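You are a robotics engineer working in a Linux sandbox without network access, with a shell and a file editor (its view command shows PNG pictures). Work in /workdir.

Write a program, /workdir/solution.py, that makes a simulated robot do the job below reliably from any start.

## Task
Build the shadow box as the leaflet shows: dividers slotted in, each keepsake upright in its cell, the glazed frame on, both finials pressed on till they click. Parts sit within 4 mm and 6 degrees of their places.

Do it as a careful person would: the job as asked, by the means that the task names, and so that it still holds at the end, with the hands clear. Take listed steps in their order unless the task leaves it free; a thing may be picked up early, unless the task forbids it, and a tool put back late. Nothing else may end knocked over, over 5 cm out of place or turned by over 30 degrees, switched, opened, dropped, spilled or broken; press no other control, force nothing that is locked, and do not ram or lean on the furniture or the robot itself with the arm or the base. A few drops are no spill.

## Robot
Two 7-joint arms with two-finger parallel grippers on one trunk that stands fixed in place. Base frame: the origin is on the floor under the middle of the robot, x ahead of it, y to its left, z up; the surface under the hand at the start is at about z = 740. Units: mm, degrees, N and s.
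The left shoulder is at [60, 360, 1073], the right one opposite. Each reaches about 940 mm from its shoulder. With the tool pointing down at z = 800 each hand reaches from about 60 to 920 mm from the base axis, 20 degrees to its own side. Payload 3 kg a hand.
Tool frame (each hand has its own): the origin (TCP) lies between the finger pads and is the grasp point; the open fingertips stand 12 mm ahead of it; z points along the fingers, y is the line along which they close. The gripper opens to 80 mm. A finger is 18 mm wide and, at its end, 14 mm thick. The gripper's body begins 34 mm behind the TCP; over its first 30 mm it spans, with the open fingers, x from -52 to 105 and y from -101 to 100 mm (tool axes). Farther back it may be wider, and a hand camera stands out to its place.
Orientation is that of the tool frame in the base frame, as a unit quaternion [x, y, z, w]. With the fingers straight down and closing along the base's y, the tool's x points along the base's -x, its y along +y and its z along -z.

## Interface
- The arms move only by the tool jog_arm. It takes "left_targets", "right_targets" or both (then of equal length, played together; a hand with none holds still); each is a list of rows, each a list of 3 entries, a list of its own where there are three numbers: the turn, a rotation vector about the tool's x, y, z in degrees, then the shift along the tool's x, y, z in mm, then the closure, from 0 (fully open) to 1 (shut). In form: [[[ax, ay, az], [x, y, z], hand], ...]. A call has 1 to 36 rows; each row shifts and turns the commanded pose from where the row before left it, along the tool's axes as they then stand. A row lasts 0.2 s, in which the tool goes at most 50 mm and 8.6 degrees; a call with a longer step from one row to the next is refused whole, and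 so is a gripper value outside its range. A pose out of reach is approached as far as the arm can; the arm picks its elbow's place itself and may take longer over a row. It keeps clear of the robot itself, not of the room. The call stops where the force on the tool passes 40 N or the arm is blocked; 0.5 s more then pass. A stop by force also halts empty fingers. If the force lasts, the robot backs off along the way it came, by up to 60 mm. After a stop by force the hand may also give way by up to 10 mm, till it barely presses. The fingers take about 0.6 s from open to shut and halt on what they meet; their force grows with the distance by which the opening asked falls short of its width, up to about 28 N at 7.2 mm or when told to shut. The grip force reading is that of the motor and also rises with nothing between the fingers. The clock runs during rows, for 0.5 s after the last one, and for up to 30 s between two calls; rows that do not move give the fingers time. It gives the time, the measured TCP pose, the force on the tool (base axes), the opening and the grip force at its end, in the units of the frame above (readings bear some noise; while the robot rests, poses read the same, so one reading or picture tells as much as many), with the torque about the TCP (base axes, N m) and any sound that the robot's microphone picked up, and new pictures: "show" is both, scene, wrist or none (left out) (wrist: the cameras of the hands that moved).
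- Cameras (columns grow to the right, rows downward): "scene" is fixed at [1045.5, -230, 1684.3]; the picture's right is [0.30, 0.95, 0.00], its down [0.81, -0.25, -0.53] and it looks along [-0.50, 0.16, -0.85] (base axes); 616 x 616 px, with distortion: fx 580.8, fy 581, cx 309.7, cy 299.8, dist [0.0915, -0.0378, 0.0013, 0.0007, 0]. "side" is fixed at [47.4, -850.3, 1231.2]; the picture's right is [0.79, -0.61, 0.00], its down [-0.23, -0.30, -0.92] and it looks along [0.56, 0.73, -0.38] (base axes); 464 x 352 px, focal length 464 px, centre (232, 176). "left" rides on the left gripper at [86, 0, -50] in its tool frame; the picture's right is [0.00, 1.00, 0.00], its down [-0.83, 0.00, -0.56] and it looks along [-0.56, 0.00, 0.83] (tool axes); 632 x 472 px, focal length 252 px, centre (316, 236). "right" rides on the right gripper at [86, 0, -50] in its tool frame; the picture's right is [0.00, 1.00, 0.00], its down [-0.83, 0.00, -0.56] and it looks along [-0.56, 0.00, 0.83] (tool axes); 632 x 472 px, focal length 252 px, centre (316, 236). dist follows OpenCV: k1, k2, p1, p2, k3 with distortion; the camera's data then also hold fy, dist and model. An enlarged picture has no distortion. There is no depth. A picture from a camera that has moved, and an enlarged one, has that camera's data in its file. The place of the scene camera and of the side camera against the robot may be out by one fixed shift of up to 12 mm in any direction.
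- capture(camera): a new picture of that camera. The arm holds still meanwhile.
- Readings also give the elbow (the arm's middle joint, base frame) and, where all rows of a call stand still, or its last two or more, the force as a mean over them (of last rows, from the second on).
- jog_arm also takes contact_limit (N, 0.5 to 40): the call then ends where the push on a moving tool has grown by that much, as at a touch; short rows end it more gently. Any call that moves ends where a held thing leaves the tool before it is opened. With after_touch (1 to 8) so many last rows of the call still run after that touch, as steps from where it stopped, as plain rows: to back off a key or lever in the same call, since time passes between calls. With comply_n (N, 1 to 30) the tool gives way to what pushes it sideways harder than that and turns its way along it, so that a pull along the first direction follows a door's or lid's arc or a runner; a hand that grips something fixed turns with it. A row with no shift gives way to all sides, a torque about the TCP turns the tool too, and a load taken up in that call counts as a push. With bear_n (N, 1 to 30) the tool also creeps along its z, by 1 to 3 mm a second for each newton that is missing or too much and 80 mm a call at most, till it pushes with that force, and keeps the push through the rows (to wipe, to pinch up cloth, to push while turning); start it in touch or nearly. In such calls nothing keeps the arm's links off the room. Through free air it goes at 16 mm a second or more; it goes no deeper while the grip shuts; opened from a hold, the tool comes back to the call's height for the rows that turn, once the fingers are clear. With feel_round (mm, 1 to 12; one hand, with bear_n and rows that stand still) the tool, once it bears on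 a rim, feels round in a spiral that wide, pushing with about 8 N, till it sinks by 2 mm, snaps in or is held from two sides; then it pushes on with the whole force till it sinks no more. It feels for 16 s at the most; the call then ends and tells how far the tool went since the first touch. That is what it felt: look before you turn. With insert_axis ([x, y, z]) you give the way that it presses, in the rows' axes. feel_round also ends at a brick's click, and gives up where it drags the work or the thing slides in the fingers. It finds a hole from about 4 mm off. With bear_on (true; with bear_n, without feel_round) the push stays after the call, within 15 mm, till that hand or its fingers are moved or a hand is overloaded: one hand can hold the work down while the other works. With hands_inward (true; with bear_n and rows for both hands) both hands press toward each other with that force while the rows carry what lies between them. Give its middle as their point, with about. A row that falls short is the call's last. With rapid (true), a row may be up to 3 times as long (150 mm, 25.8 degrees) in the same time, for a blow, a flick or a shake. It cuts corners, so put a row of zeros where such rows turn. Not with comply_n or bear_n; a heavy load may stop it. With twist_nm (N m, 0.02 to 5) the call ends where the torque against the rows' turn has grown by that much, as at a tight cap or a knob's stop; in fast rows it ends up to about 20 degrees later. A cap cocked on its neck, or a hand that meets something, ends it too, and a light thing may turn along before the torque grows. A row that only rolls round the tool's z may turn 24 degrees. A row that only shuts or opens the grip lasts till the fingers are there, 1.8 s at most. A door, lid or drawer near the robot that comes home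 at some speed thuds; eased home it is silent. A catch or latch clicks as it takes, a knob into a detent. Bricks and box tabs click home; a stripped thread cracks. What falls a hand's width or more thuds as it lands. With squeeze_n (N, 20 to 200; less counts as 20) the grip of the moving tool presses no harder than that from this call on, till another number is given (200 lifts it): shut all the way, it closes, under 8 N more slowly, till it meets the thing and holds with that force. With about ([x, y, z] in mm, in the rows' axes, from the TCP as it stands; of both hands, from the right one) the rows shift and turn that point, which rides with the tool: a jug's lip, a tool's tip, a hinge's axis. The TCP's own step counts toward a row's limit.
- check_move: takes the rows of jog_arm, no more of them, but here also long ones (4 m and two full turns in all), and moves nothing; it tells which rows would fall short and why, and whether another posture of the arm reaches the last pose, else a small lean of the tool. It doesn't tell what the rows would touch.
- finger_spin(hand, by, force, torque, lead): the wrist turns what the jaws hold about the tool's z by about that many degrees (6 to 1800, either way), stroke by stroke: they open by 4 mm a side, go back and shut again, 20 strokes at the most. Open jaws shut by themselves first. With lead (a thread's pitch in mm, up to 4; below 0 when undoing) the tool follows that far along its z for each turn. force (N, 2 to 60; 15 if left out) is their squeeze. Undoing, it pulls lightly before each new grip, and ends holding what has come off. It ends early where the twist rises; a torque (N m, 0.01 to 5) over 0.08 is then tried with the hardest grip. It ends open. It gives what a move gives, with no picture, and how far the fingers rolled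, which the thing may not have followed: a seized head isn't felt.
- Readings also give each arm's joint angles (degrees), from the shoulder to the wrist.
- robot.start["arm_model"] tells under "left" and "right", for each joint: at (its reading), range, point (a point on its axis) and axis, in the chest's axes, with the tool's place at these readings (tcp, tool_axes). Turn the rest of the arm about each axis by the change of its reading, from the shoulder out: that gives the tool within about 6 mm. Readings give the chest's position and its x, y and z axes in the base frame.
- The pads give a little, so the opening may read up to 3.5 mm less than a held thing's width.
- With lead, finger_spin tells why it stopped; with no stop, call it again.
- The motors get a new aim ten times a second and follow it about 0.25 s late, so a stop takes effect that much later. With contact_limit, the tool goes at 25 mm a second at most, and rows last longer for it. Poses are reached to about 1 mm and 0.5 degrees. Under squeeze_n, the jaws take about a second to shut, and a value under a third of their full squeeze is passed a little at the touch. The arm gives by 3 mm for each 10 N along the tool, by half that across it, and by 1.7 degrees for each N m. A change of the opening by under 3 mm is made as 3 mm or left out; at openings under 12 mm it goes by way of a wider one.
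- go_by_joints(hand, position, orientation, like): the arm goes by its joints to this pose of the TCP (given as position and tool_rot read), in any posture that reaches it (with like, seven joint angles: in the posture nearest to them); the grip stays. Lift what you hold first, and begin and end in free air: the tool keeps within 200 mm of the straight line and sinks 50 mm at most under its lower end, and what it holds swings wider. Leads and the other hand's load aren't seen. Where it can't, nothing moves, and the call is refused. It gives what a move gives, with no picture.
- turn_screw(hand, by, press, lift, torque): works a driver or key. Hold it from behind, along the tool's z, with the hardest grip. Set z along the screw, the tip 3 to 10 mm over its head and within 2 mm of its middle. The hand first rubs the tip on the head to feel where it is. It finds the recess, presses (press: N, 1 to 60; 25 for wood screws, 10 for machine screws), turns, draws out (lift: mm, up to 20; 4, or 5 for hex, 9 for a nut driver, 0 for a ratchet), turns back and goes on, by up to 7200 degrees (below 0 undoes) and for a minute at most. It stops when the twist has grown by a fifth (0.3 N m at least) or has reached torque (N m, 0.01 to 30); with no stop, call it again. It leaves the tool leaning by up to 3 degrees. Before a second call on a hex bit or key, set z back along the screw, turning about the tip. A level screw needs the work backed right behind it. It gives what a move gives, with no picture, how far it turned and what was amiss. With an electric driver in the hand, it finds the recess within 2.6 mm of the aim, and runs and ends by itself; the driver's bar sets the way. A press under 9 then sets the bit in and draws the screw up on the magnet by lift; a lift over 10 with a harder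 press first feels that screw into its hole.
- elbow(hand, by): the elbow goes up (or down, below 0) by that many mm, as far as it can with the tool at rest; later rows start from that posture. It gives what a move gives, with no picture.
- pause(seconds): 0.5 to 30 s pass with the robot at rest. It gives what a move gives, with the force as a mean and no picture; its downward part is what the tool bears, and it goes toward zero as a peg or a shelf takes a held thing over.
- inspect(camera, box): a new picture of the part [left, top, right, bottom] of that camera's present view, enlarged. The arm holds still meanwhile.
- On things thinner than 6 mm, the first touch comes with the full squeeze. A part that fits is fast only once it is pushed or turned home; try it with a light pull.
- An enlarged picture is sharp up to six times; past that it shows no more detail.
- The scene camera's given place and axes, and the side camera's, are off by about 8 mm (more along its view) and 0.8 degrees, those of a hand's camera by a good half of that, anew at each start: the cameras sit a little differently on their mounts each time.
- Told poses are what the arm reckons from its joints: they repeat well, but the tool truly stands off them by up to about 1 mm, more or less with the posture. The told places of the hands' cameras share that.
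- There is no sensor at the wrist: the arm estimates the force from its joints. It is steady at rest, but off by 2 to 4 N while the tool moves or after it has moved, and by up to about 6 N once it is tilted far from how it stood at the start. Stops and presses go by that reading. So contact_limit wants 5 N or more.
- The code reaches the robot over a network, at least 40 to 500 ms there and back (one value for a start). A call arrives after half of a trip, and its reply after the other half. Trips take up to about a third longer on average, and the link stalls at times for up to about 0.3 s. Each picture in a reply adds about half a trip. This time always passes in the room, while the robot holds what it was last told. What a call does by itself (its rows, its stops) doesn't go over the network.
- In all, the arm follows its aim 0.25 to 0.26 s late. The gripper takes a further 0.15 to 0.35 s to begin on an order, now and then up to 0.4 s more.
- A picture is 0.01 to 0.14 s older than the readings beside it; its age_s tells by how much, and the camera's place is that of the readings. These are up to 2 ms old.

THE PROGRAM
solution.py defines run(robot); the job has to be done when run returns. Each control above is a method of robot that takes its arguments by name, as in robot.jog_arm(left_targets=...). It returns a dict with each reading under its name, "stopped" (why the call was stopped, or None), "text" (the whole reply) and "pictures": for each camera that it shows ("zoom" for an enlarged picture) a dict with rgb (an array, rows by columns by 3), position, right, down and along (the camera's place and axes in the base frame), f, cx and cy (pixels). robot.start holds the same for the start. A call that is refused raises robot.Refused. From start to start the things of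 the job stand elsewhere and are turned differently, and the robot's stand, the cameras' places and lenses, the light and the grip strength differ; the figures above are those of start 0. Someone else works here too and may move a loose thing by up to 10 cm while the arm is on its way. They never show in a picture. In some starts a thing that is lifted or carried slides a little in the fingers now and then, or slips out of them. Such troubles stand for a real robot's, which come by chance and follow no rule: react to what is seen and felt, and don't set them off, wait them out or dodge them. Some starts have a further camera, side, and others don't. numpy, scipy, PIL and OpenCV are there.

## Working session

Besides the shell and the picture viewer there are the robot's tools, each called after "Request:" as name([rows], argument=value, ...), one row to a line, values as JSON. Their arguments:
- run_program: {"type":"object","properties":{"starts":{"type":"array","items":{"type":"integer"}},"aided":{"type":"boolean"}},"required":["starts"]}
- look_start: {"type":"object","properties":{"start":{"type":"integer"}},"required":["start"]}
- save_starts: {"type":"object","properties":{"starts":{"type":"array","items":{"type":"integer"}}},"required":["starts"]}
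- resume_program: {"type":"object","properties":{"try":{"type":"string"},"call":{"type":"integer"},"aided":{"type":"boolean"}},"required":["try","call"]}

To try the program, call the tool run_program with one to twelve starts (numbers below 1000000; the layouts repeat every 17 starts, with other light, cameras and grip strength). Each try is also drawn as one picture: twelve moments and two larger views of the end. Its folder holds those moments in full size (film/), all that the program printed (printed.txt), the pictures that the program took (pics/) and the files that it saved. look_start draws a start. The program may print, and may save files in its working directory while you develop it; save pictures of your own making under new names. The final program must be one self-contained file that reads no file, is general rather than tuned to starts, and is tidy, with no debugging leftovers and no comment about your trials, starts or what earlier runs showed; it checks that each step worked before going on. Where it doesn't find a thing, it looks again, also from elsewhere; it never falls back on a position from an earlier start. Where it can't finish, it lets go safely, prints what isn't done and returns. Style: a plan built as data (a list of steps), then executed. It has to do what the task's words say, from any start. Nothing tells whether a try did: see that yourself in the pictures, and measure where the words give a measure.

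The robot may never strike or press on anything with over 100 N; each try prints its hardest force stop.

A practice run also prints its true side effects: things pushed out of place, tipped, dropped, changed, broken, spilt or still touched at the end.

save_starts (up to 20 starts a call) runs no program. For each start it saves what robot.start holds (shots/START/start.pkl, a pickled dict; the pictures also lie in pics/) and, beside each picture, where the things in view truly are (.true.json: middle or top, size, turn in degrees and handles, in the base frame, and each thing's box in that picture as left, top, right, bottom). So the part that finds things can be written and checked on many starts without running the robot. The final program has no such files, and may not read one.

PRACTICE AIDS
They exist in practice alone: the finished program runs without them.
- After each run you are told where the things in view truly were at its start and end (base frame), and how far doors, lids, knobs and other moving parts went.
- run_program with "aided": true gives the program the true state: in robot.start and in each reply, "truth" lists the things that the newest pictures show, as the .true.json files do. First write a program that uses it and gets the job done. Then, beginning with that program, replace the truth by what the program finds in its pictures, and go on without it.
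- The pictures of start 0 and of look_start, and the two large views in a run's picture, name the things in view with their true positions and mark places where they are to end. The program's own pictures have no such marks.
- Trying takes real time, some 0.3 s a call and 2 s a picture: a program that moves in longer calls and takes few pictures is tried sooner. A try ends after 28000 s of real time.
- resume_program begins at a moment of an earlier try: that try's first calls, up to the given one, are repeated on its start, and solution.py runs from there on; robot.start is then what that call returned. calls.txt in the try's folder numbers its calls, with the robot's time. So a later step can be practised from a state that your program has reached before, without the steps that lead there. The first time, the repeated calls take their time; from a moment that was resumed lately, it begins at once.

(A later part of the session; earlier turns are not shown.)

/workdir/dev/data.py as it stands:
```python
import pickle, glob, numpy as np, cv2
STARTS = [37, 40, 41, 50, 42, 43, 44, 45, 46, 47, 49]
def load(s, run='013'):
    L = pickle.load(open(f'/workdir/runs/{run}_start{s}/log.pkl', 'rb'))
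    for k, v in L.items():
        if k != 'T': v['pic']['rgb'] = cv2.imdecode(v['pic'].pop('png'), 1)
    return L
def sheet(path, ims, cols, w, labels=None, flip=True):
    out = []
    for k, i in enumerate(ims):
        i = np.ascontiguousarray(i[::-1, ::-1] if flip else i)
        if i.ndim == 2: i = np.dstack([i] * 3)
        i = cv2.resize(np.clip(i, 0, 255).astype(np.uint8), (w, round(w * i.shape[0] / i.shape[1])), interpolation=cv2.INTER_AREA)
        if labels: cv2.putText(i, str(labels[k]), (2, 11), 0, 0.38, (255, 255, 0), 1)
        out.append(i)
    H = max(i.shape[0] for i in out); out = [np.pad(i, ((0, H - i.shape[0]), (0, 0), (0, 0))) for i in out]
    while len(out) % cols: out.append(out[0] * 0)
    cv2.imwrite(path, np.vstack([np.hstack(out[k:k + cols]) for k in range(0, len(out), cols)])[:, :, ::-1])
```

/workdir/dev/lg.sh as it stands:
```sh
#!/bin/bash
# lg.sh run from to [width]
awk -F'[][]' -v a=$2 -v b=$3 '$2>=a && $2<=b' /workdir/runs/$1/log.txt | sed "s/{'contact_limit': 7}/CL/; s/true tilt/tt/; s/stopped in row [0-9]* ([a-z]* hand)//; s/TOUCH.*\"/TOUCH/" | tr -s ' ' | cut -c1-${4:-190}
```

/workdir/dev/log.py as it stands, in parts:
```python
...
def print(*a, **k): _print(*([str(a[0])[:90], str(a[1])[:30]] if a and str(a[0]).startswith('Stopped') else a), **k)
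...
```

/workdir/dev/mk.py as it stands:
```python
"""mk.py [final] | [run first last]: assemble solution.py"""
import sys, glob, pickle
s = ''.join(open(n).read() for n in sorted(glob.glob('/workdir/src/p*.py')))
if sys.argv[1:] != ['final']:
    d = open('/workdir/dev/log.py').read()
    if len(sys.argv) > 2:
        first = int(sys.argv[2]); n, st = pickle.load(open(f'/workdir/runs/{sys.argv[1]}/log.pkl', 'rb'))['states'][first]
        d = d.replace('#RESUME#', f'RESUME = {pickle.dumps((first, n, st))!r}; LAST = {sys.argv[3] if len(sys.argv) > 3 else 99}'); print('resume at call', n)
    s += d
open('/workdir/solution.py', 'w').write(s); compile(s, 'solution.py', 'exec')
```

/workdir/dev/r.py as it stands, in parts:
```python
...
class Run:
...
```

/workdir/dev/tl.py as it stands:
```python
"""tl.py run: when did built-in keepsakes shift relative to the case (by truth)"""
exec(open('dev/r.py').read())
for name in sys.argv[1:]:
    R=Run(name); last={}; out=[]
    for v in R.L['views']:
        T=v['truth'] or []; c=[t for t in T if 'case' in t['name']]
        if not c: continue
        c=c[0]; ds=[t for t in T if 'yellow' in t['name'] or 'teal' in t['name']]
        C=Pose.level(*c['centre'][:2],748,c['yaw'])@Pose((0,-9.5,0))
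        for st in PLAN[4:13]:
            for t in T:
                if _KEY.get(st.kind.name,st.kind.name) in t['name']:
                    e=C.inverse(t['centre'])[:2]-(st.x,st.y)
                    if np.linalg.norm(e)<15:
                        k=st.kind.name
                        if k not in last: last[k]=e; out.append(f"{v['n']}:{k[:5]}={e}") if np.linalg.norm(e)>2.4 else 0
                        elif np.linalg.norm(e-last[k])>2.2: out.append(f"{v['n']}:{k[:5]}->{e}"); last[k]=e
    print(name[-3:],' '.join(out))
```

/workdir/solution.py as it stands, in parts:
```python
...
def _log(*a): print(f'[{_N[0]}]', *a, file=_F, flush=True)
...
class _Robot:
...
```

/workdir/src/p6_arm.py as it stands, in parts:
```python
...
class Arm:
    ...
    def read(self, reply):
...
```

```bash
cd /workdir; dev/lg.sh 025_start150 625 700 200 | grep -v -E 'align|elbow'; python dev/tl.py 025_start150 025_start140
```

```text
[628] edges case [626, 628] shift [-0. -0. -0.] 0.02 tilt 0.0 q 0.71 ERR [0.2 0.5 0.5] tt 0 yaw -90.0
[628] edges case [626, 628] shift [-0. -0. -0.] 0.02 tilt 0.0 q 0.71 ERR [0.2 0.5 0.5] tt 0 yaw -90.0
[628] examined case [488.7 3.5 748. ] yaw -89.9 tilt 0.0 ERR [0.2 0.5 0.5] tt 0 yaw -90.0
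[635] round cog [631, 633, 635] shift [ 0.1 0.4 -0.1] tilt 5 like [2.3 2.1 2.3] ERR [ 1.6 0.8 -1. ] tt 0 yaw -130.0
[635] examined cog [430. 69.7 753.2] yaw 0.0 tilt 0.0 ERR [ 1. 0.7 -0.8] tt 0 yaw -130.0
[635] misplacement [0.7 0.8]
[635] STEP 13 glazed frame at (0, 0) in the case
[642] edges glazed frame [640, 642] shift [ 1.5 -1.8 0. ] 0.12 tilt 0.0 q 0.90 ERR [-0.6 1. -0.2] tt 0 yaw -90.0
[642] edges glazed frame [640, 642] shift [ 1.5 -1.8 0. ] 0.12 tilt 0.0 q 0.90 ERR [-0.6 1. -0.2] tt 0 yaw -90.0
[642] edges glazed frame [640, 642] shift [ 1.5 -1.9 0. ] 0.12 tilt 0.2 q 0.92 ERR [-0.7 0.9 -0.2] tt 0 yaw -90.0
[642] edges glazed frame [640, 642] shift [-0. -0.1 0. ] 0.00 tilt 0.2 q 0.92 ERR [-0.7 0.9 -0.2] tt 0 yaw -90.0
[642] examined glazed frame [ 509.4 -274. 748. ] yaw 90.1 tilt 0.0 ERR [-0.6 1. -0.2] tt 0 yaw -90.0
[642] misplacement [278.3 34. ]
[648] edges case [646, 648] shift [-1.4 0.6 -0. ] 0.14 tilt 0.0 q 0.67 ERR [-1.2 1.1 0.5] tt 0 yaw -90.0
[648] edges case [646, 648] shift [-1.4 12.4 -0. ] 0.13 tilt 0.0 q 0.50 ERR [-1.2 12.9 0.5] tt 0 yaw -90.0
[648] transfer right cost 3.7 open 30.6 drop 0 grip [ 0. 91. 16.8] pick [ 418.4 -274.2 764.8] [ 0. -0. 0. 90.1] put [397.7 3.4 798.8] [-0. 0. 0. 90.1]
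[655] edges glazed frame [655] shift [-0.5 -0.2 0. ] 0.03 tilt 0.0 q 0.79 ERR [-1.1 0.8 -0.2] tt 0 yaw -90.0
[656] jog right CL [417.9, -274.2, 764.4] F [0.0, -0.5, 0.8] w 30.4 []
[658] picked w 15.7 short [-0.1 0. -0.3]
[665] jog right CL [396.3, 3.6, 798.4] F [0.5, 0.4, -0.4] w 15.7 []
[672] edges glazed frame [670, 672] shift [-0.6 -1.5 0. ] 0.02 tilt 0.0 q 0.90 ERR [-1.3 0.2 -0.2] tt 0 yaw -90.0
[672] edges glazed frame [670, 672] shift [-0.6 -1.5 0. ] 0.02 tilt 0.0 q 0.90 ERR [-1.3 0.2 -0.2] tt 0 yaw -90.0
[672] edges glazed frame [670, 672] shift [-0.6 -1.5 -0.1] 0.02 tilt 0.1 q 0.91 ERR [-1.3 0.2 -0.1] tt 0 yaw -90.0
[672] edges glazed frame [670, 672] shift [-0. -0.1 0.1] 0.00 tilt 0.1 q 0.91 ERR [-1.3 0.2 -0.1] tt 0 yaw -90.0
[672] examined glazed frame [486.7 2.2 782. ] yaw 90.0 tilt 0.0 ERR [-1.3 0.2 -0.2] tt 0 yaw -90.0
[672] misplacement [2.4 0. ]
[672] STEP 14 finial at (103, 0) in the case
[679] round finial [675, 677, 679] shift [-1.4 -2.8 -0.6] tilt 5 like [2.6 2.5 2.7] ERR [-0.6 1. -0.1] tt 0 yaw 16.0
[679] examined finial [ 372.5 -226.7 747.2] yaw 0.0 tilt 0.0 ERR [-0.5 1.3 -0.3] tt 0 yaw 16.0
[679] misplacement [170.1 47.3]
[685] edges glazed frame [683, 685] shift [ 0.2 0.2 -0. ] 0.01 tilt 0.0 q 0.85 ERR [-1. 0.5 -0.2] tt 0 yaw -90.0
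[685] edges glazed frame [683, 685] shift [ 0.2 0.2 -0. ] 0.01 tilt 0.0 q 0.85 ERR [-1. 0.5 -0.2] tt 0 yaw -90.0
[685] transfer right cost 2.7 open 29 drop 0 grip [ 0. 0. 15.5] pick [ 372.5 -226.7 762.7] [0. 0. 0. 0.] put [ 486.8 -100.8 810. ] [0. 0. 0. 0.]
[692] jog right CL [372.1, -226.9, 762.9] F [-0.5, -0.6, -0.5] w 29.4 []
[694] picked w 13.6 short [-0.4 0. -0.1]
[696] edges glazed frame [696] shift [-0.4 -0.6 0.2] -0.06 tilt 0.0 q 0.98 ERR [-1.4 -0.1 0. ] tt 0 yaw -90.0
[699] jog right CL [486.4, -100.9, 809.2] F [-1.0, -2.9, 0.5] w 13.6 []
150 279:ink b->[ 0.  -0.5] 407:thimb->[-2.   0.5] 670:ink b->[-5.   0.5] 670:watch->[-6.   1.5] 670:cotto->[-5.   1.5] 670:nest->[-2.  -0.5]
140 306:watch=[-1.1  2.5] 396:thimb=[ 2.8 -1.7] 452:cotto->[-0.2 -0.3] 452:thimb->[-0.2 -1.7] 497:ink b->[-0.1  0.4] 704:rose->[-3.2 -0.4] 704:toads->[-1.2 -0.3]
```

```bash
cd /workdir; cat dev/tl.py dev/pv.py dev/r.py; ls runs/025_start150 | head -30
```

```text
"""tl.py run: when did built-in keepsakes shift relative to the case (by truth)"""
exec(open('dev/r.py').read())
for name in sys.argv[1:]:
    R=Run(name); last={}; out=[]
    for v in R.L['views']:
        T=v['truth'] or []; c=[t for t in T if 'case' in t['name']]
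        if not c: continue
        c=c[0]; ds=[t for t in T if 'yellow' in t['name'] or 'teal' in t['name']]
        C=Pose.level(*c['centre'][:2],748,c['yaw'])@Pose((0,-9.5,0))
        for st in PLAN[4:13]:
            for t in T:
                if _KEY.get(st.kind.name,st.kind.name) in t['name']:
                    e=C.inverse(t['centre'])[:2]-(st.x,st.y)
                    if np.linalg.norm(e)<15:
                        k=st.kind.name
                        if k not in last: last[k]=e; out.append(f"{v['n']}:{k[:5]}={e}") if np.linalg.norm(e)>2.4 else 0
                        elif np.linalg.norm(e-last[k])>2.2: out.append(f"{v['n']}:{k[:5]}->{e}"); last[k]=e
    print(name[-3:],' '.join(out))
import sys,pickle,cv2; sys.path.insert(0,'dev')
from data import sheet
L=pickle.load(open(f'runs/{sys.argv[1]}/log.pkl','rb')); ns=[a for a in sys.argv[2:]]
vs=[v for v in L['views'] if any((int(a.split('-')[0])<=v['n']<=int(a.split('-')[-1])) for a in ns)]
sheet('view/a.png',[cv2.imdecode(v['pic']['png'],1) for v in vs],min(4,len(vs)),400,[f"{v['n']} {v['hand']}" for v in vs])
"""replay helpers: views of a logged run"""
import sys, time, glob, pickle; sys.path.insert(0,'dev')
from data import sheet
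exec(''.join(open(n).read() for n in sorted(glob.glob('src/p*.py'))))
np.set_printoptions(suppress=True,precision=1,linewidth=200)
class A:
    def load_hulls(s): return s._load
KINDS={k.name:k for k in (MAT,RACK,CASE,FRAME,LONG_DIVIDER,SHORT_DIVIDER,*[s.kind for s in PLAN])}
_KEY = {'ink bottle': 'bottle', 'watch face': 'watch', 'cotton reel': 'reel', 'china knob': 'knob', 'glazed frame': 'frame', 'long divider': 'teal', 'short divider': 'yellow'}
class Run:
    def __init__(s,name):
        s.name=name; s.L=pickle.load(open(glob.glob(f'runs/{name}*/log.pkl')[0] if '_' not in name else f'runs/{name}/log.pkl','rb')); s.end=s.L['end']; s.rec={v['n']:v for v in s.L['views']}; s.fits=s.L['fits']
        s.arms={}
        for h,(p,R,wb) in s.end['arms'].items(): a=s.arms[h]=A(); a.mount=Pose(p,R); a.white_balance=wb; a.name=h
    def view(s,n):
        v=s.rec[n]; a=s.arms[v['hand']]; a.measured=Pose(*v['tool']); a.opening=v['opening']; a._load=v['load']
        p=dict(v['pic']); p['rgb']=cv2.imdecode(p['png'],1); return View(p,a)
    def scene(s,fit=None):
        sc=Scene(); sc.mat=Pose(*s.end['mat'])
        if fit and 'known' in fit:
            pool=[sc.case,sc.rack,*sc.parts]
            for n,p,R in fit['known']:
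                t=[t for t in pool if t.kind.name==n and t.pose is None][0]; t.pose=Pose(p,R)
        return sc
    def truth(s,n,kind,pose):
        ts=[t for t in s.rec[n]['truth'] or [] if _KEY.get(kind.name,kind.name) in t['name']]
        m=pose(kind.middle if kind is not CASE else (0,9.5,26.5))
        if not ts: return None,None
        t=min(ts,key=lambda t:np.linalg.norm(m-t['centre'])); return m-t['centre'],t
def draw(p,pose):
    v=p.view; px=np.dstack(np.meshgrid(*[np.arange(p.SIZE)]*2))/p.zoom+p.origin
    im=np.nan_to_num(v.sample(v.rgb,px)); lab=p.labels(pose).astype(np.float32)
    e=(lab!=np.roll(lab,1,0))|(lab!=np.roll(lab,1,1)); im[e]=(255,255,0); im[~p.seen]*=.5
    return im
calls.txt
film
film.png
log.pkl
log.txt
pics
printed.txt
solution.py
```

```bash
cd /workdir; dev/lg.sh 025_start150 655 670 220; sed -n 655,672p runs/025_start150/calls.txt | cut -c1-200; python - <<'E'
exec(open('dev/r.py').read())
R=Run('025_start150')
for v in R.L['views']:
    if 630<=v['n']<=700 and v['truth']:
        print(v['n'],[(t['name'][:12],t['centre'],t['yaw'],t['tilt']) for t in v['truth'] if any(k in t['name'] for k in('case','watch','frame','bottle','cog'))])
E
```

```text
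[655] edges glazed frame [655] shift [-0.5 -0.2 0. ] 0.03 tilt 0.0 q 0.79 ERR [-1.1 0.8 -0.2] tt 0 yaw -90.0
[656] jog right CL [417.9, -274.2, 764.4] F [0.0, -0.5, 0.8] w 30.4 []
[658] picked w 15.7 short [-0.1 0. -0.3]
[664] align [ 0.5 -0. 0.3] [-0.0, 0.16, 0.0, -0.04] aim [0. 0. 0.]
[665] jog right CL [396.3, 3.6, 798.4] F [0.5, 0.4, -0.4] w 15.7 []
655 1204.8 s capture
656 1206.9 s jog_arm
657 1208.7 s jog_arm
658 1210.2 s jog_arm
659 1214.2 s jog_arm
660 1215.3 s jog_arm
661 1216.9 s jog_arm
662 1218.6 s jog_arm
663 1220.2 s jog_arm
664 1221.9 s jog_arm
665 1224.3 s jog_arm
666 1226.2 s jog_arm
667 1228.2 s jog_arm
668 1228.6 s check_move
669 1233.8 s jog_arm
670 1234.2 s inspect
671 1237.0 s jog_arm
672 1237.3 s inspect
631 [('shadow box c', [498.0, 3.0, 774.0], -90.0, 0), ('white watch ', [547.0, 4.0, 759.0], -135.0, 0), ('tiny green i', [547.0, -63.0, 766.0], -46.0, 0), ('gold cog', [429.0, 69.0, 760.0], -130.0, 0), ('glazed gold ', [510.0, -275.0, 754.0], -90.0, 0)]
633 [('shadow box c', [498.0, 3.0, 774.0], -90.0, 0), ('white watch ', [547.0, 4.0, 759.0], -135.0, 0), ('tiny green i', [547.0, -63.0, 766.0], -46.0, 0), ('gold cog', [429.0, 69.0, 760.0], -130.0, 0), ('glazed gold ', [510.0, -275.0, 754.0], -90.0, 0)]
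635 [('shadow box c', [498.0, 3.0, 774.0], -90.0, 0), ('white watch ', [547.0, 4.0, 759.0], -135.0, 0), ('tiny green i', [547.0, -63.0, 766.0], -46.0, 0), ('gold cog', [429.0, 69.0, 760.0], -130.0, 0), ('glazed gold ', [510.0, -275.0, 754.0], -90.0, 0)]
640 [('shadow box c', [498.0, 3.0, 774.0], -90.0, 0), ('white watch ', [547.0, 4.0, 759.0], -135.0, 0), ('tiny green i', [547.0, -63.0, 766.0], -46.0, 0), ('gold cog', [429.0, 69.0, 760.0], -130.0, 0), ('glazed gold ', [510.0, -275.0, 754.0], -90.0, 0)]
642 [('shadow box c', [498.0, 3.0, 774.0], -90.0, 0), ('white watch ', [547.0, 4.0, 759.0], -135.0, 0), ('tiny green i', [547.0, -63.0, 766.0], -46.0, 0), ('gold cog', [429.0, 69.0, 760.0], -130.0, 0), ('glazed gold ', [510.0, -275.0, 754.0], -90.0, 0)]
646 [('shadow box c', [498.0, 3.0, 774.0], -90.0, 0), ('white watch ', [547.0, 4.0, 759.0], -135.0, 0), ('tiny green i', [547.0, -63.0, 766.0], -46.0, 0), ('gold cog', [429.0, 69.0, 760.0], -130.0, 0), ('glazed gold ', [510.0, -275.0, 754.0], -90.0, 0)]
648 [('shadow box c', [498.0, 3.0, 774.0], -90.0, 0), ('white watch ', [547.0, 4.0, 759.0], -135.0, 0), ('tiny green i', [547.0, -63.0, 766.0], -46.0, 0), ('gold cog', [429.0, 69.0, 760.0], -130.0, 0), ('glazed gold ', [510.0, -275.0, 754.0], -90.0, 0)]
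655 [('shadow box c', [498.0, 3.0, 774.0], -90.0, 0), ('white watch ', [547.0, 4.0, 759.0], -135.0, 0), ('tiny green i', [547.0, -63.0, 766.0], -46.0, 0), ('gold cog', [429.0, 69.0, 760.0], -130.0, 0), ('glazed gold ', [510.0, -275.0, 754.0], -90.0, 0)]
670 [('shadow box c', [497.0, 1.0, 774.0], -90.0, 0), ('white watch ', [547.0, 7.0, 759.0], -136.0, 0), ('tiny green i', [546.0, -60.0, 766.0], -47.0, 0), ('gold cog', [429.0, 67.0, 760.0], -130.0, 0), ('glazed gold ', [488.0, 2.0, 788.0], -90.0, 0)]
672 [('shadow box c', [497.0, 1.0, 774.0], -90.0, 0), ('white watch ', [547.0, 7.0, 759.0], -136.0, 0), ('tiny green i', [546.0, -60.0, 766.0], -47.0, 0), ('gold cog', [429.0, 67.0, 760.0], -130.0, 0), ('glazed gold ', [488.0, 2.0, 788.0], -90.0, 0)]
675 [('shadow box c', [497.0, 1.0, 774.0], -90.0, 0), ('white watch ', [547.0, 7.0, 759.0], -136.0, 0), ('tiny green i', [546.0, -60.0, 766.0], -47.0, 0), ('gold cog', [429.0, 67.0, 760.0], -130.0, 0), ('glazed gold ', [488.0, 2.0, 788.0], -90.0, 0)]
677 [('shadow box c', [497.0, 1.0, 774.0], -90.0, 0), ('white watch ', [547.0, 7.0, 759.0], -136.0, 0), ('tiny green i', [546.0, -60.0, 766.0], -47.0, 0), ('gold cog', [429.0, 67.0, 760.0], -130.0, 0), ('glazed gold ', [488.0, 2.0, 788.0], -90.0, 0)]
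679 [('shadow box c', [497.0, 1.0, 774.0], -90.0, 0), ('white watch ', [547.0, 7.0, 759.0], -136.0, 0), ('tiny green i', [546.0, -60.0, 766.0], -47.0, 0), ('gold cog', [429.0, 67.0, 760.0], -130.0, 0), ('glazed gold ', [488.0, 2.0, 788.0], -90.0, 0)]
683 [('shadow box c', [497.0, 1.0, 774.0], -90.0, 0), ('white watch ', [547.0, 7.0, 759.0], -136.0, 0), ('tiny green i', [546.0, -60.0, 766.0], -47.0, 0), ('gold cog', [429.0, 67.0, 760.0], -130.0, 0), ('glazed gold ', [488.0, 2.0, 788.0], -90.0, 0)]
685 [('shadow box c', [497.0, 1.0, 774.0], -90.0, 0), ('white watch ', [547.0, 7.0, 759.0], -136.0, 0), ('tiny green i', [546.0, -60.0, 766.0], -47.0, 0), ('gold cog', [429.0, 67.0, 760.0], -130.0, 0), ('glazed gold ', [488.0, 2.0, 788.0], -90.0, 0)]
691 [('shadow box c', [497.0, 1.0, 774.0], -90.0, 0), ('white watch ', [547.0, 7.0, 759.0], -136.0, 0), ('tiny green i', [546.0, -60.0, 766.0], -47.0, 0), ('gold cog', [429.0, 67.0, 760.0], -130.0, 0), ('glazed gold ', [488.0, 2.0, 788.0], -90.0, 0)]
696 [('shadow box c', [497.0, 1.0, 774.0], -90.0, 0), ('white watch ', [547.0, 7.0, 759.0], -136.0, 0), ('tiny green i', [546.0, -60.0, 766.0], -47.0, 0), ('gold cog', [429.0, 67.0, 760.0], -130.0, 0), ('glazed gold ', [488.0, 2.0, 788.0], -90.0, 0)]
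```

View /workdir/runs/025_start150/film.png

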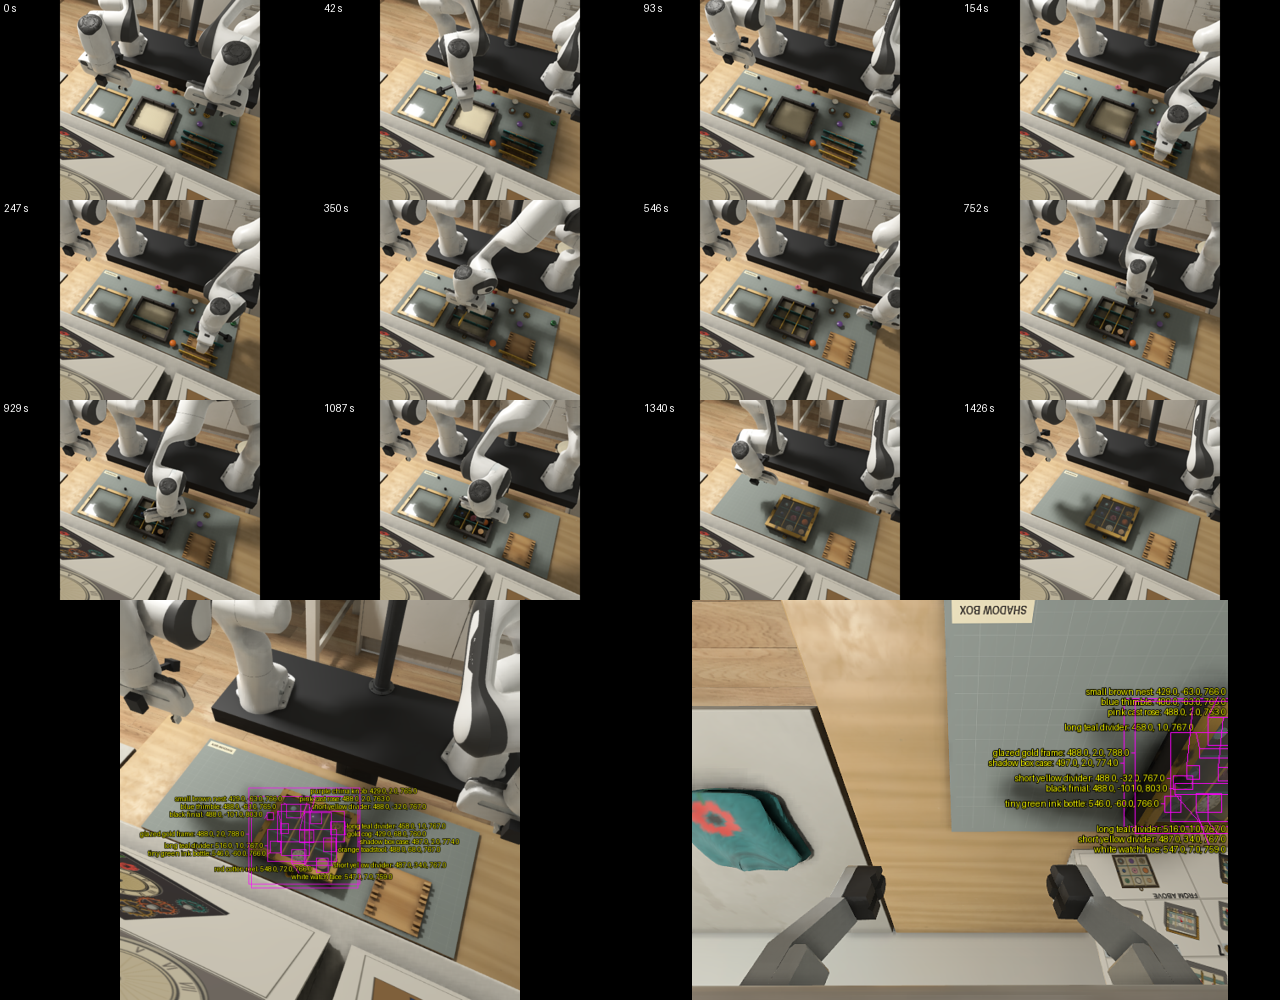

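```bash
cd /workdir; cat > dev/spy.py <<'E'

_old_get = _Robot.__getattr__
def _spy(s, n):
    f = _old_get(s, n)
    if n != 'jog_arm': return f
    def g(**k):
        r = f(**k)
        if any(a.load for a in _T['b'].arms) or _T.get('was'):
            _T['was'] = any(a.load for a in _T['b'].arms)
            T = s._r.capture(camera='scene')['truth']; h = 'left' if 'left_targets' in k else 'right'
            _log('  SPY', r[h + '_position'], r[h + '_ft_force'], r[h + '_ft_torque'], [(t['name'][:8], t['centre'], t['yaw'], t['tilt']) for t in T if any(k in t['name'] for k in ('case', 'watch', 'frame', 'cog'))])
        return r
    return g
_Robot.__getattr__ = _spy
E
python dev/mk.py 025_start150 13 13; cat dev/spy.py >> solution.py
```

```text
resume at call 635
```

Request:
resume_program(try="025_start150", call=635, aided=true)

```text
start 150: the program ran to its end; ended at 1245 s after 49 calls; force stops 1, the hardest at 40 N; side effects: none; picture: runs/026_start150/film.png
truly, at the start (base frame, mm): shadow box case middle [499.0, 0.0, 774.0], turned -90.0 degrees; long teal divider middle [494.0, 270.0, 766.0], turned -90.0 degrees; short yellow divider middle [562.0, 270.0, 766.0], turned -90.0 degrees; long teal divider middle [528.0, 270.0, 766.0], turned -90.0 degrees; short yellow divider middle [596.0, 270.0, 766.0], turned -90.0 degrees; red cotton reel middle [275.0, 45.0, 757.0], turned -97.0 degrees; white watch face middle [297.0, 174.0, 753.0], turned -135.0 degrees; tiny green ink bottle middle [345.0, 394.0, 760.0], turned -46.0 degrees; orange toadstool middle [573.0, 144.0, 761.0], turned -66.0 degrees; pink cast rose middle [289.0, -57.0, 757.0], turned -141.0 degrees; blue thimble middle [365.0, 66.0, 759.0],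 turned 123.0 degrees; gold cog middle [350.0, 256.0, 754.0], turned -130.0 degrees; purple china knob middle [423.0, 236.0, 759.0], turned -9.0 degrees; small brown nest middle [361.0, 177.0, 760.0], turned 180.0 degrees; glazed gold frame middle [510.0, -275.0, 754.0], turned -90.0 degrees; black finial middle [373.0, -228.0, 756.0], turned 16.0 degrees
truly, at the end (base frame, mm): shadow box case middle [498.0, 3.0, 774.0], turned -90.0 degrees; long teal divider middle [459.0, 3.0, 767.0], turned -90.0 degrees; short yellow divider middle [488.0, -30.0, 767.0], turned 0.0 degrees; long teal divider middle [518.0, 3.0, 767.0], turned -90.0 degrees; short yellow divider middle [488.0, 36.0, 767.0], turned 0.0 degrees; red cotton reel middle [546.0, 69.0, 766.0], turned -99.0 degrees; white watch face middle [547.0, 4.0, 759.0], turned -135.0 degrees; tiny green ink bottle middle [547.0, -63.0, 766.0], turned -46.0 degrees; orange toadstool middle [488.0, 70.0, 767.0], turned -66.0 degrees; pink cast rose middle [488.0, 3.0, 763.0], turned -104.0 degrees; blue thimble middle [489.0, -61.0, 765.0], turned 159.0 degrees; gold cog middle [429.0, 69.0, 760.0], turned -130.0 degrees; purple china knob middle [430.0, 4.0, 765.0], turned -46.0 degrees; small brown nest middle [430.0, -62.0, 766.0], turned 180.0 degrees; glazed gold frame middle [488.0, 3.0, 788.0], turned -90.0 degrees; black finial middle [373.0, -228.0, 756.0], turned 16.0 degrees
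62s cpu 3s n 674 FINAL
```

```bash
cd /workdir; cat runs/026_start150/log.txt | cut -c1-330 | grep -v edges | head -50
```

```text
[635] STEP 13 glazed frame at (0, 0) in the case
[642]   examined glazed frame [ 509.4 -274.   748. ] yaw 90.1 tilt 0.0 ERR [-0.6  1.  -0.2] true tilt 0 yaw -90.0
[642]   misplacement [278.3  34. ]
[648]   transfer right cost 3.7 open 30.6 drop 0 grip [ 0.  91.  16.8] pick [ 418.4 -274.1  764.8] [ 0.  -0.   0.  90.1] put [397.7   3.4 798.8] [-0.   0.   0.  90.1]
[653]     align [ 0.4 -0.1 -0. ] [-0.24, -0.08, 0.0, -0.02] aim [0. 0. 0.]
[655]       jog right {'contact_limit': 7} [418.8, -274.1, 765.0] F [0.0, 0.1, 0.8] w 30.4 []
[657]   SPY [419.1, -274.7, 784.9] [-0.1, -0.5, -5.0] [0.02, 0.23, -0.08] [('shadow b', [498.0, 3.0, 774.0], -90.0, 0), ('white wa', [547.0, 4.0, 759.0], -135.0, 0), ('gold cog', [429.0, 69.0, 760.0], -130.0, 0), ('glazed g', [510.0, -275.0, 774.0], -90.0, 0)]
[657]   picked w 15.7 short [-0.2  0.   0.3]
[658]   SPY [396.9, 4.3, 827.9] [0.4, -0.5, -2.0] [0.13, 0.14, 0.02] [('shadow b', [498.0, 3.0, 774.0], -90.0, 0), ('white wa', [547.0, 4.0, 759.0], -135.0, 0), ('gold cog', [429.0, 69.0, 760.0], -130.0, 0), ('glazed g', [488.0, 4.0, 817.0], -90.0, 0)]
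[659]   SPY [396.9, 4.3, 827.9] [0.4, -0.4, -2.0] [0.11, 0.15, 0.01] [('shadow b', [498.0, 3.0, 774.0], -90.0, 0), ('white wa', [547.0, 4.0, 759.0], -135.0, 0), ('gold cog', [429.0, 69.0, 760.0], -130.0, 0), ('glazed g', [488.0, 4.0, 817.0], -90.0, 0)]
[660]   SPY [397.0, 3.9, 821.8] [-1.0, -0.2, -3.2] [0.08, 0.0, 0.03] [('shadow b', [498.0, 3.0, 774.0], -90.0, 0), ('white wa', [547.0, 4.0, 759.0], -135.0, 0), ('gold cog', [429.0, 69.0, 760.0], -130.0, 0), ('glazed g', [488.0, 3.0, 811.0], -90.0, 0)]
[661]   SPY [396.2, 3.4, 821.3] [-0.6, -0.6, -2.6] [0.17, 0.04, 0.03] [('shadow b', [498.0, 3.0, 774.0], -90.0, 0), ('white wa', [547.0, 4.0, 759.0], -135.0, 0), ('gold cog', [429.0, 69.0, 760.0], -130.0, 0), ('glazed g', [487.0, 3.0, 811.0], -90.0, 0)]
[661]     align [-0.3 -0.1  0.2] [-0.08, -0.08, 0.0, -0.07] aim [0. 0. 0.]
[662]       jog right {'contact_limit': 7} [396.8, 3.7, 799.0] F [-1.1, 0.0, 0.8] w 15.7 []
[662]   SPY [396.8, 3.7, 799.0] [-1.1, 0.0, 0.8] [0.15, 0.17, -0.03] [('shadow b', [498.0, 3.0, 774.0], -90.0, 0), ('white wa', [547.0, 4.0, 759.0], -135.0, 0), ('gold cog', [429.0, 69.0, 760.0], -130.0, 0), ('glazed g', [488.0, 3.0, 788.0], -90.0, 0)]
[663]   SPY [396.8, 3.6, 799.0] [-1.3, -0.6, 0.8] [0.11, 0.03, -0.01] [('shadow b', [498.0, 3.0, 774.0], -90.0, 0), ('white wa', [547.0, 4.0, 759.0], -135.0, 0), ('gold cog', [429.0, 69.0, 760.0], -130.0, 0), ('glazed g', [488.0, 3.0, 788.0], -90.0, 0)]
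[669]   examined glazed frame [487.1   3.5 782. ] yaw 90.1 tilt 0.0 ERR [-0.9  0.5 -0.2] true tilt 0 yaw -90.0
[669]   misplacement [1. 0.]
[674] FINAL long divider [ 0.5 -0.  -0.5] 0
[674] FINAL long divider [-0.5  0.  -0.5] 0
[674] FINAL short divider [-0.5  0.  -0.5] 0
[674] FINAL short divider [-0.5  0.  -0.5] 0
[674] FINAL ink bottle [ 0.5  0.  -0.5] 0
[674] FINAL watch face [ 0.5  1.  -0.5] 0
[674] FINAL cotton reel [-0.5  0.  -0.5] 0
[674] FINAL thimble [0.5 2.  0. ] 0
[674] FINAL rose [-0.5  0.   0.2] 0
[674] FINAL toadstool [-0.5  1.   0. ] 0
[674] FINAL nest [-0.5  1.   0. ] 0
[674] FINAL china knob [-0.5  1.  -0.5] 0
[674] FINAL cog [-1.5  0.   0. ] 0
[674] FINAL glazed frame [-0.5  0.   0.2] 0
[674] FINAL finial [-115.5 -128.   -47. ] 0
[674] FINAL finial [-115.5 -334.   -47. ] 0
```

```bash
cd /workdir; python - <<'E'
import pickle
L=pickle.load(open('runs/025_start150/log.pkl','rb'))
for j in L['joints']:
    if 655<=j[0]<=668: print(j[0],j[3])
L=pickle.load(open('runs/026_start150/log.pkl','rb'))
for j in L['joints']:
    if 655<=j[0]<=668: print(j[0],j[3])
E
dev/lg.sh 025_start140 660 712 200 | grep -v -E 'edges|elbow'
```

```text
656 ([417.9, -274.2, 764.4], [0.71, -0.704, 0.002, 0.001], [235.0, -346.0, 1348.0], [1.7, 18.0, 5.8, 157.9, -25.3, 4.6, -58.0])
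657 ([417.9, -274.3, 764.5], [0.708, -0.707, 0.001, 0.0], [235.0, -346.0, 1348.0], [1.7, 18.0, 5.8, 157.9, -25.2, 4.6, -57.8])
658 ([417.8, -274.2, 784.3], [0.708, -0.707, 0.0, 0.002], [213.2, -353.1, 1361.0], [-3.7, 13.6, 12.1, 159.2, -21.0, 8.2, -61.2])
659 ([395.9, 3.7, 825.7], [0.708, -0.707, 0.001, 0.002], [218.0, -269.1, 1344.0], [18.1, 20.1, 26.6, 137.3, -20.5, 26.2, -28.2])
660 ([395.9, 3.7, 825.7], [0.708, -0.707, 0.001, 0.002], [218.0, -269.1, 1344.0], [18.1, 20.1, 26.6, 137.3, -20.5, 26.2, -28.2])
661 ([396.1, 3.9, 819.5], [0.708, -0.707, 0.001, 0.002], [222.1, -267.0, 1340.9], [18.7, 21.1, 25.9, 137.1, -21.5, 25.5, -27.5])
662 ([396.1, 2.8, 820.5], [0.711, -0.703, 0.001, -0.001], [221.1, -267.9, 1342.2], [18.5, 20.8, 26.0, 137.4, -21.6, 25.2, -27.9])
663 ([396.4, 4.5, 820.2], [0.708, -0.706, -0.001, 0.001], [222.1, -268.0, 1341.0], [18.5, 21.1, 26.1, 137.1, -21.2, 25.5, -27.7])
664 ([396.8, 3.6, 820.8], [0.708, -0.706, -0.001, 0.001], [220.8, -268.0, 1342.1], [18.3, 20.9, 26.1, 137.2, -21.1, 25.5, -27.9])
665 ([396.3, 3.6, 798.4], [-0.707, 0.707, -0.001, 0.001], [234.0, -258.9, 1330.1], [20.9, 24.2, 23.0, 136.5, -24.9, 22.8, -24.9])
666 ([396.3, 3.6, 797.4], [-0.707, 0.707, -0.001, 0.001], [234.9, -259.0, 1329.0], [20.9, 24.4, 22.9, 136.5, -25.0, 22.7, -24.9])
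667 ([396.5, 3.3, 832.2], [-0.707, 0.707, -0.001, 0.001], [213.0, -271.8, 1348.0], [17.7, 19.0, 27.2, 137.7, -19.9, 26.5, -28.6])
655 ([418.8, -274.1, 765.0], [0.708, -0.706, 0.001, 0.001], [235.0, -346.0, 1348.1], [2.1, 17.9, 5.7, 157.8, -24.5, 4.8, -58.3])
656 ([418.8, -274.3, 765.1], [0.708, -0.707, -0.002, -0.001], [235.0, -348.9, 1348.0], [0.4, 17.9, 7.1, 157.9, -23.7, 4.9, -59.3])
657 ([419.1, -274.7, 784.9], [0.708, -0.706, 0.001, 0.001], [213.0, -351.9, 1361.1], [-3.5, 13.5, 11.8, 159.2, -20.7, 8.0, -61.6])
658 ([396.9, 4.3, 827.9], [0.708, -0.706, 0.001, 0.0], [215.7, -270.0, 1344.9], [18.1, 19.8, 26.7, 137.3, -20.4, 26.3, -28.4])
659 ([396.9, 4.3, 827.9], [0.708, -0.706, 0.001, 0.0], [215.7, -270.0, 1344.9], [18.1, 19.8, 26.7, 137.3, -20.4, 26.3, -28.4])
660 ([397.0, 3.9, 821.8], [0.708, -0.706, 0.001, 0.0], [219.9, -268.0, 1342.0], [18.5, 20.8, 26.0, 137.1, -21.3, 25.6, -27.7])
661 ([396.2, 3.4, 821.3], [0.708, -0.706, 0.001, 0.0], [219.9, -268.0, 1342.0], [18.6, 20.7, 26.0, 137.3, -21.4, 25.4, -27.6])
662 ([396.8, 3.7, 799.0], [0.708, -0.706, 0.001, -0.001], [233.9, -259.0, 1330.0], [20.7, 24.2, 23.1, 136.5, -24.8, 22.9, -25.1])
663 ([396.8, 3.6, 799.0], [0.708, -0.706, 0.001, -0.001], [233.9, -259.0, 1330.0], [20.8, 24.2, 23.1, 136.5, -24.8, 22.9, -25.1])
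664 ([396.7, 3.1, 832.9], [0.708, -0.706, 0.001, -0.001], [212.0, -272.0, 1348.0], [17.6, 18.9, 27.2, 137.7, -19.8, 26.6, -28.7])
666 ([522.6, 79.7, 952.7], [-0.001, 0.991, 0.001, -0.131], [251.1, -237.9, 1307.9], [26.3, 29.9, 17.3, 94.2, 1.8, 68.3, 41.4])
668 ([523.3, -71.0, 952.5], [-0.001, 0.991, 0.001, -0.131], [208.1, -295.9, 1357.0], [16.2, 15.2, 14.3, 115.4, 4.4, 63.0, 27.8])
[661] jog right CL [419.2, -324.7, 764.8] F [-0.9, 0.1, -0.2] w 31.1 []
[663] jog right {} [419.1, -324.9, 785.2] F [-0.4, -0.3, -1.8] w 0.0 [': the held thing left the tool; the commanded pose is now the measured one']
[663] SETBACK : the held thing left the tool; the commanded pose is now the measured one
[670] examined case [490.8 -50.7 748. ] yaw -89.0 tilt 0.0 ERR [ 0.3 -0.5 0.5] tt 0 yaw -89.0
[675] examined glazed frame [ 510.3 -325.6 748. ] yaw 89.6 tilt 0.0 ERR [ 0.3 -0.6 -0.2] tt 0 yaw -90.0
[675] misplacement [278.2 34. ]
[681] transfer right cost 3.6 open 30.6 drop 0 grip [ 0. 91. 16.8] pick [ 419.3 -325. 764.8] [-0. -0. 0. 89.6] put [399.8 -52.3 798.8] [-0. -0. 0. 91.]
[687] align [-0.4 0.5 -0.5] [0.16, -0.0, 0.0, -0.02] aim [0. 0. 0.]
[689] jog right CL [418.6, -325.3, 764.7] F [-0.5, 0.0, -0.5] w 30.3 []
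[691] picked w 15.5 short [-0.3 0. -0.1]
[698] align [-0.3 -0. 0.3] [-0.16, -0.0, 0.0, 0.19] aim [0. 0. 0.]
[699] jog right CL [399.3, -51.1, 799.0] F [-1.2, -0.6, -1.2] w 15.5 [": TOUCH]
[706] examined glazed frame [491. -49.6 782. ] yaw 90.9 tilt 0.0 ERR [-0. -0.6 -0.2] tt 0 yaw -89.0
[706] misplacement [0.6 0. ]
[706] STEP 14 finial at (103, 0) in the case
```

```bash
cd /workdir; cat > dev/x3.py <<'E'
def run(robot):
    def spy(tag, r=None):
        T = robot.capture(camera='scene')['truth']
        print(tag, r and (r['right_position'], r['right_ft_force'], r['right_gripper_width'], r['stopped']), [(t['name'][:6], t['centre'], t['yaw']) for t in T if any(k in t['name'] for k in ('case', 'watch', 'frame'))])
    spy('start')
    spy('down', robot.jog_arm(right_targets=[[[0,0,0],[0,0,23/8],1]]*8, contact_limit=7))
    c = 1 - 19.7/80
    spy('open', robot.jog_arm(right_targets=[[[0,0,0],[0,0,0],c]]*3))
    spy('up', robot.jog_arm(right_targets=[[[0,0,0],[0,0,-35/4],c]]*4+[[[0,0,0],[0,0,0],c]]*2))
E
cp dev/x3.py solution.py
```

```text
(no output)
```

Request:
resume_program(try="025_start150", call=664, aided=true)

```text
start 150: the program ran to its end; ended at 1231 s after 7 calls; force stops 0; side effects: none; picture: runs/027_start150/film.png
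truly, at the start (base frame, mm): shadow box case middle [499.0, 0.0, 774.0], turned -90.0 degrees; long teal divider middle [494.0, 270.0, 766.0], turned -90.0 degrees; short yellow divider middle [562.0, 270.0, 766.0], turned -90.0 degrees; long teal divider middle [528.0, 270.0, 766.0], turned -90.0 degrees; short yellow divider middle [596.0, 270.0, 766.0], turned -90.0 degrees; red cotton reel middle [275.0, 45.0, 757.0], turned -97.0 degrees; white watch face middle [297.0, 174.0, 753.0], turned -135.0 degrees; tiny green ink bottle middle [345.0, 394.0, 760.0], turned -46.0 degrees; orange toadstool middle [573.0, 144.0, 761.0], turned -66.0 degrees; pink cast rose middle [289.0, -57.0, 757.0], turned -141.0 degrees; blue thimble middle [365.0, 66.0, 759.0], turned 123.0 degrees; gold cog middle [350.0, 256.0, 754.0], turned -130.0 degrees; purple china knob middle [423.0, 236.0, 759.0], turned -9.0 degrees; small brown nest middle [361.0, 177.0, 760.0], turned 180.0 degrees; glazed gold frame middle [510.0, -275.0, 754.0], turned -90.0 degrees; black finial middle [373.0, -228.0, 756.0], turned 16.0 degrees
truly, at the end (base frame, mm): shadow box case middle [498.0, 3.0, 774.0], turned -90.0 degrees; long teal divider middle [459.0, 3.0, 767.0], turned -90.0 degrees; short yellow divider middle [488.0, -30.0, 767.0], turned 0.0 degrees; long teal divider middle [518.0, 3.0, 767.0], turned -90.0 degrees; short yellow divider middle [488.0, 36.0, 767.0], turned 0.0 degrees; red cotton reel middle [546.0, 69.0, 766.0], turned -99.0 degrees; white watch face middle [547.0, 4.0, 759.0], turned -135.0 degrees; tiny green ink bottle middle [547.0, -63.0, 766.0], turned -46.0 degrees; orange toadstool middle [488.0, 70.0, 767.0], turned -66.0 degrees; pink cast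 rose middle [488.0, 3.0, 763.0], turned -104.0 degrees; blue thimble middle [489.0, -61.0, 765.0], turned 159.0 degrees; gold cog middle [429.0, 69.0, 760.0], turned -130.0 degrees; purple china knob middle [430.0, 4.0, 765.0], turned -46.0 degrees; small brown nest middle [430.0, -62.0, 766.0], turned 180.0 degrees; glazed gold frame middle [488.0, 3.0, 788.0], turned -90.0 degrees; black finial middle [373.0, -228.0, 756.0], turned 16.0 degrees
start None [('shadow', [498.0, 3.0, 774.0], -90.0), ('white ', [547.0, 4.0, 759.0], -135.0), ('glazed', [488.0, 3.0, 810.0], -90.0)]
down ([396.5, 3.5, 798.4], [0.7, -0.7, -0.5], 15.7, None) [('shadow', [498.0, 3.0, 774.0], -90.0), ('white ', [547.0, 4.0, 759.0], -135.0), ('glazed', [488.0, 3.0, 788.0], -90.0)]
open ([396.4, 3.4, 797.5], [1.2, -1.0, 0.0], 19.6, None) [('shadow', [498.0, 3.0, 774.0], -90.0), ('white ', [547.0, 4.0, 759.0], -135.0), ('glazed', [488.0, 3.0, 788.0], -90.0)]
up ([396.2, 3.5, 833.0], [0.7, 1.8, -0.5], 19.6, None) [('shadow', [498.0, 3.0, 774.0], -90.0), ('white ', [547.0, 4.0, 759.0], -135.0), ('glazed', [488.0, 3.0, 788.0], -90.0)]
```

```bash
cd /workdir; cat > dev/x3.py <<'E'
def run(robot):
    def spy(tag, r=None):
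        T = robot.capture(camera='scene')['truth']
        print(tag, r and (r['right_position'], r['right_ft_force'], r['right_gripper_width'], r['stopped']), [(t['name'][:6], t['centre'], t['yaw']) for t in T if any(k in t['name'] for k in ('case', 'watch', 'frame'))])
    spy('start')
    c = 1 - 19.7/80
    spy('up', robot.jog_arm(right_targets=[[[0,0,0],[0,0,-35/4],c]]*4+[[[0,0,0],[0,0,0],c]]*2))
E
cp dev/x3.py solution.py
```

```text
(no output)
```

Request:
resume_program(try="025_start150", call=666, aided=true)

```text
start 150: the program ran to its end; ended at 1229 s after 3 calls; force stops 0; side effects: none; picture: runs/028_start150/film.png
truly, at the start (base frame, mm): shadow box case middle [499.0, 0.0, 774.0], turned -90.0 degrees; long teal divider middle [494.0, 270.0, 766.0], turned -90.0 degrees; short yellow divider middle [562.0, 270.0, 766.0], turned -90.0 degrees; long teal divider middle [528.0, 270.0, 766.0], turned -90.0 degrees; short yellow divider middle [596.0, 270.0, 766.0], turned -90.0 degrees; red cotton reel middle [275.0, 45.0, 757.0], turned -97.0 degrees; white watch face middle [297.0, 174.0, 753.0], turned -135.0 degrees; tiny green ink bottle middle [345.0, 394.0, 760.0], turned -46.0 degrees; orange toadstool middle [573.0, 144.0, 761.0], turned -66.0 degrees; pink cast rose middle [289.0, -57.0, 757.0], turned -141.0 degrees; blue thimble middle [365.0, 66.0, 759.0], turned 123.0 degrees; gold cog middle [350.0, 256.0, 754.0], turned -130.0 degrees; purple china knob middle [423.0, 236.0, 759.0], turned -9.0 degrees; small brown nest middle [361.0, 177.0, 760.0], turned 180.0 degrees; glazed gold frame middle [510.0, -275.0, 754.0], turned -90.0 degrees; black finial middle [373.0, -228.0, 756.0], turned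 16.0 degrees
truly, at the end (base frame, mm): shadow box case middle [497.0, 1.0, 774.0], turned -90.0 degrees; long teal divider middle [458.0, 1.0, 767.0], turned -90.0 degrees; short yellow divider middle [487.0, -32.0, 767.0], turned 0.0 degrees; long teal divider middle [516.0, 1.0, 767.0], turned -90.0 degrees; short yellow divider middle [487.0, 34.0, 767.0], turned 0.0 degrees; red cotton reel middle [547.0, 72.0, 766.0], turned -100.0 degrees; white watch face middle [547.0, 7.0, 759.0], turned -136.0 degrees; tiny green ink bottle middle [546.0, -60.0, 766.0], turned -47.0 degrees; orange toadstool middle [487.0, 68.0, 767.0], turned -66.0 degrees; pink cast rose middle [487.0, 2.0, 763.0], turned -105.0 degrees; blue thimble middle [488.0, -63.0, 765.0], turned 159.0 degrees; gold cog middle [429.0, 67.0, 760.0], turned -130.0 degrees; purple china knob middle [429.0, 2.0, 765.0], turned -46.0 degrees; small brown nest middle [429.0, -63.0, 766.0], turned 180.0 degrees; glazed gold frame middle [488.0, 2.0, 788.0], turned -90.0 degrees; black finial middle [373.0, -228.0, 756.0], turned 16.0 degrees
start None [('shadow', [497.0, 1.0, 774.0], -90.0), ('white ', [547.0, 7.0, 759.0], -136.0), ('glazed', [488.0, 2.0, 788.0], -90.0)]
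up ([396.7, 3.3, 832.3], [-1.0, 0.6, -1.9], 19.6, None) [('shadow', [497.0, 1.0, 774.0], -90.0), ('white ', [547.0, 7.0, 759.0], -136.0), ('glazed', [488.0, 2.0, 788.0], -90.0)]
```

```bash
cd /workdir; cat > solution.py <<'E'
def run(robot):
    def spy(tag, r=None):
        T = robot.capture(camera='scene')['truth']
        print(tag, r and (r['right_position'], r['right_ft_force'], r['right_gripper_width'], r['stopped']), [(t['name'][:6], t['centre'], t['yaw']) for t in T if any(k in t['name'] for k in ('case', 'watch', 'frame'))])
    spy('start')
    c = 1 - 19.7/80
    spy('open', robot.jog_arm(right_targets=[[[0,0,0],[0,0,0],c]]*3))
E
```

```text
(no output)
```

Request:
resume_program(try="025_start150", call=665, aided=true)

```text
start 150: the program ran to its end; ended at 1228 s after 3 calls; force stops 0; side effects: shadow lid is still touched; picture: runs/029_start150/film.png
truly, at the start (base frame, mm): shadow box case middle [499.0, 0.0, 774.0], turned -90.0 degrees; long teal divider middle [494.0, 270.0, 766.0], turned -90.0 degrees; short yellow divider middle [562.0, 270.0, 766.0], turned -90.0 degrees; long teal divider middle [528.0, 270.0, 766.0], turned -90.0 degrees; short yellow divider middle [596.0, 270.0, 766.0], turned -90.0 degrees; red cotton reel middle [275.0, 45.0, 757.0], turned -97.0 degrees; white watch face middle [297.0, 174.0, 753.0], turned -135.0 degrees; tiny green ink bottle middle [345.0, 394.0, 760.0], turned -46.0 degrees; orange toadstool middle [573.0, 144.0, 761.0], turned -66.0 degrees; pink cast rose middle [289.0, -57.0, 757.0], turned -141.0 degrees; blue thimble middle [365.0, 66.0, 759.0], turned 123.0 degrees; gold cog middle [350.0, 256.0, 754.0], turned -130.0 degrees; purple china knob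 middle [423.0, 236.0, 759.0], turned -9.0 degrees; small brown nest middle [361.0, 177.0, 760.0], turned 180.0 degrees; glazed gold frame middle [510.0, -275.0, 754.0], turned -90.0 degrees; black finial middle [373.0, -228.0, 756.0], turned 16.0 degrees
truly, at the end (base frame, mm): shadow box case middle [497.0, 1.0, 774.0], turned -90.0 degrees; long teal divider middle [458.0, 1.0, 767.0], turned -90.0 degrees; short yellow divider middle [487.0, -32.0, 767.0], turned 0.0 degrees; long teal divider middle [516.0, 1.0, 767.0], turned -90.0 degrees; short yellow divider middle [487.0, 34.0, 767.0], turned 0.0 degrees; red cotton reel middle [547.0, 72.0, 766.0], turned -100.0 degrees; white watch face middle [547.0, 7.0, 759.0], turned -136.0 degrees; tiny green ink bottle middle [546.0, -60.0, 766.0], turned -47.0 degrees; orange toadstool middle [487.0, 68.0, 767.0], turned -66.0 degrees; pink cast rose middle [487.0, 2.0, 763.0], turned -105.0 degrees; blue thimble middle [488.0, -63.0, 765.0], turned 159.0 degrees; gold cog middle [429.0, 67.0, 760.0], turned -130.0 degrees; purple china knob middle [429.0, 2.0, 765.0], turned -46.0 degrees; small brown nest middle [429.0, -63.0, 766.0], turned 180.0 degrees; glazed gold frame middle [488.0, 2.0, 788.0], turned -90.0 degrees; black finial middle [373.0, -228.0, 756.0], turned 16.0 degrees
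start None [('shadow', [497.0, 1.0, 774.0], -90.0), ('white ', [547.0, 7.0, 759.0], -136.0), ('glazed', [488.0, 2.0, 788.0], -90.0)]
open ([396.3, 3.3, 797.4], [0.7, -0.7, 0.0], 19.6, None) [('shadow', [497.0, 1.0, 774.0], -90.0), ('white ', [547.0, 7.0, 759.0], -136.0), ('glazed', [488.0, 2.0, 788.0], -90.0)]
```

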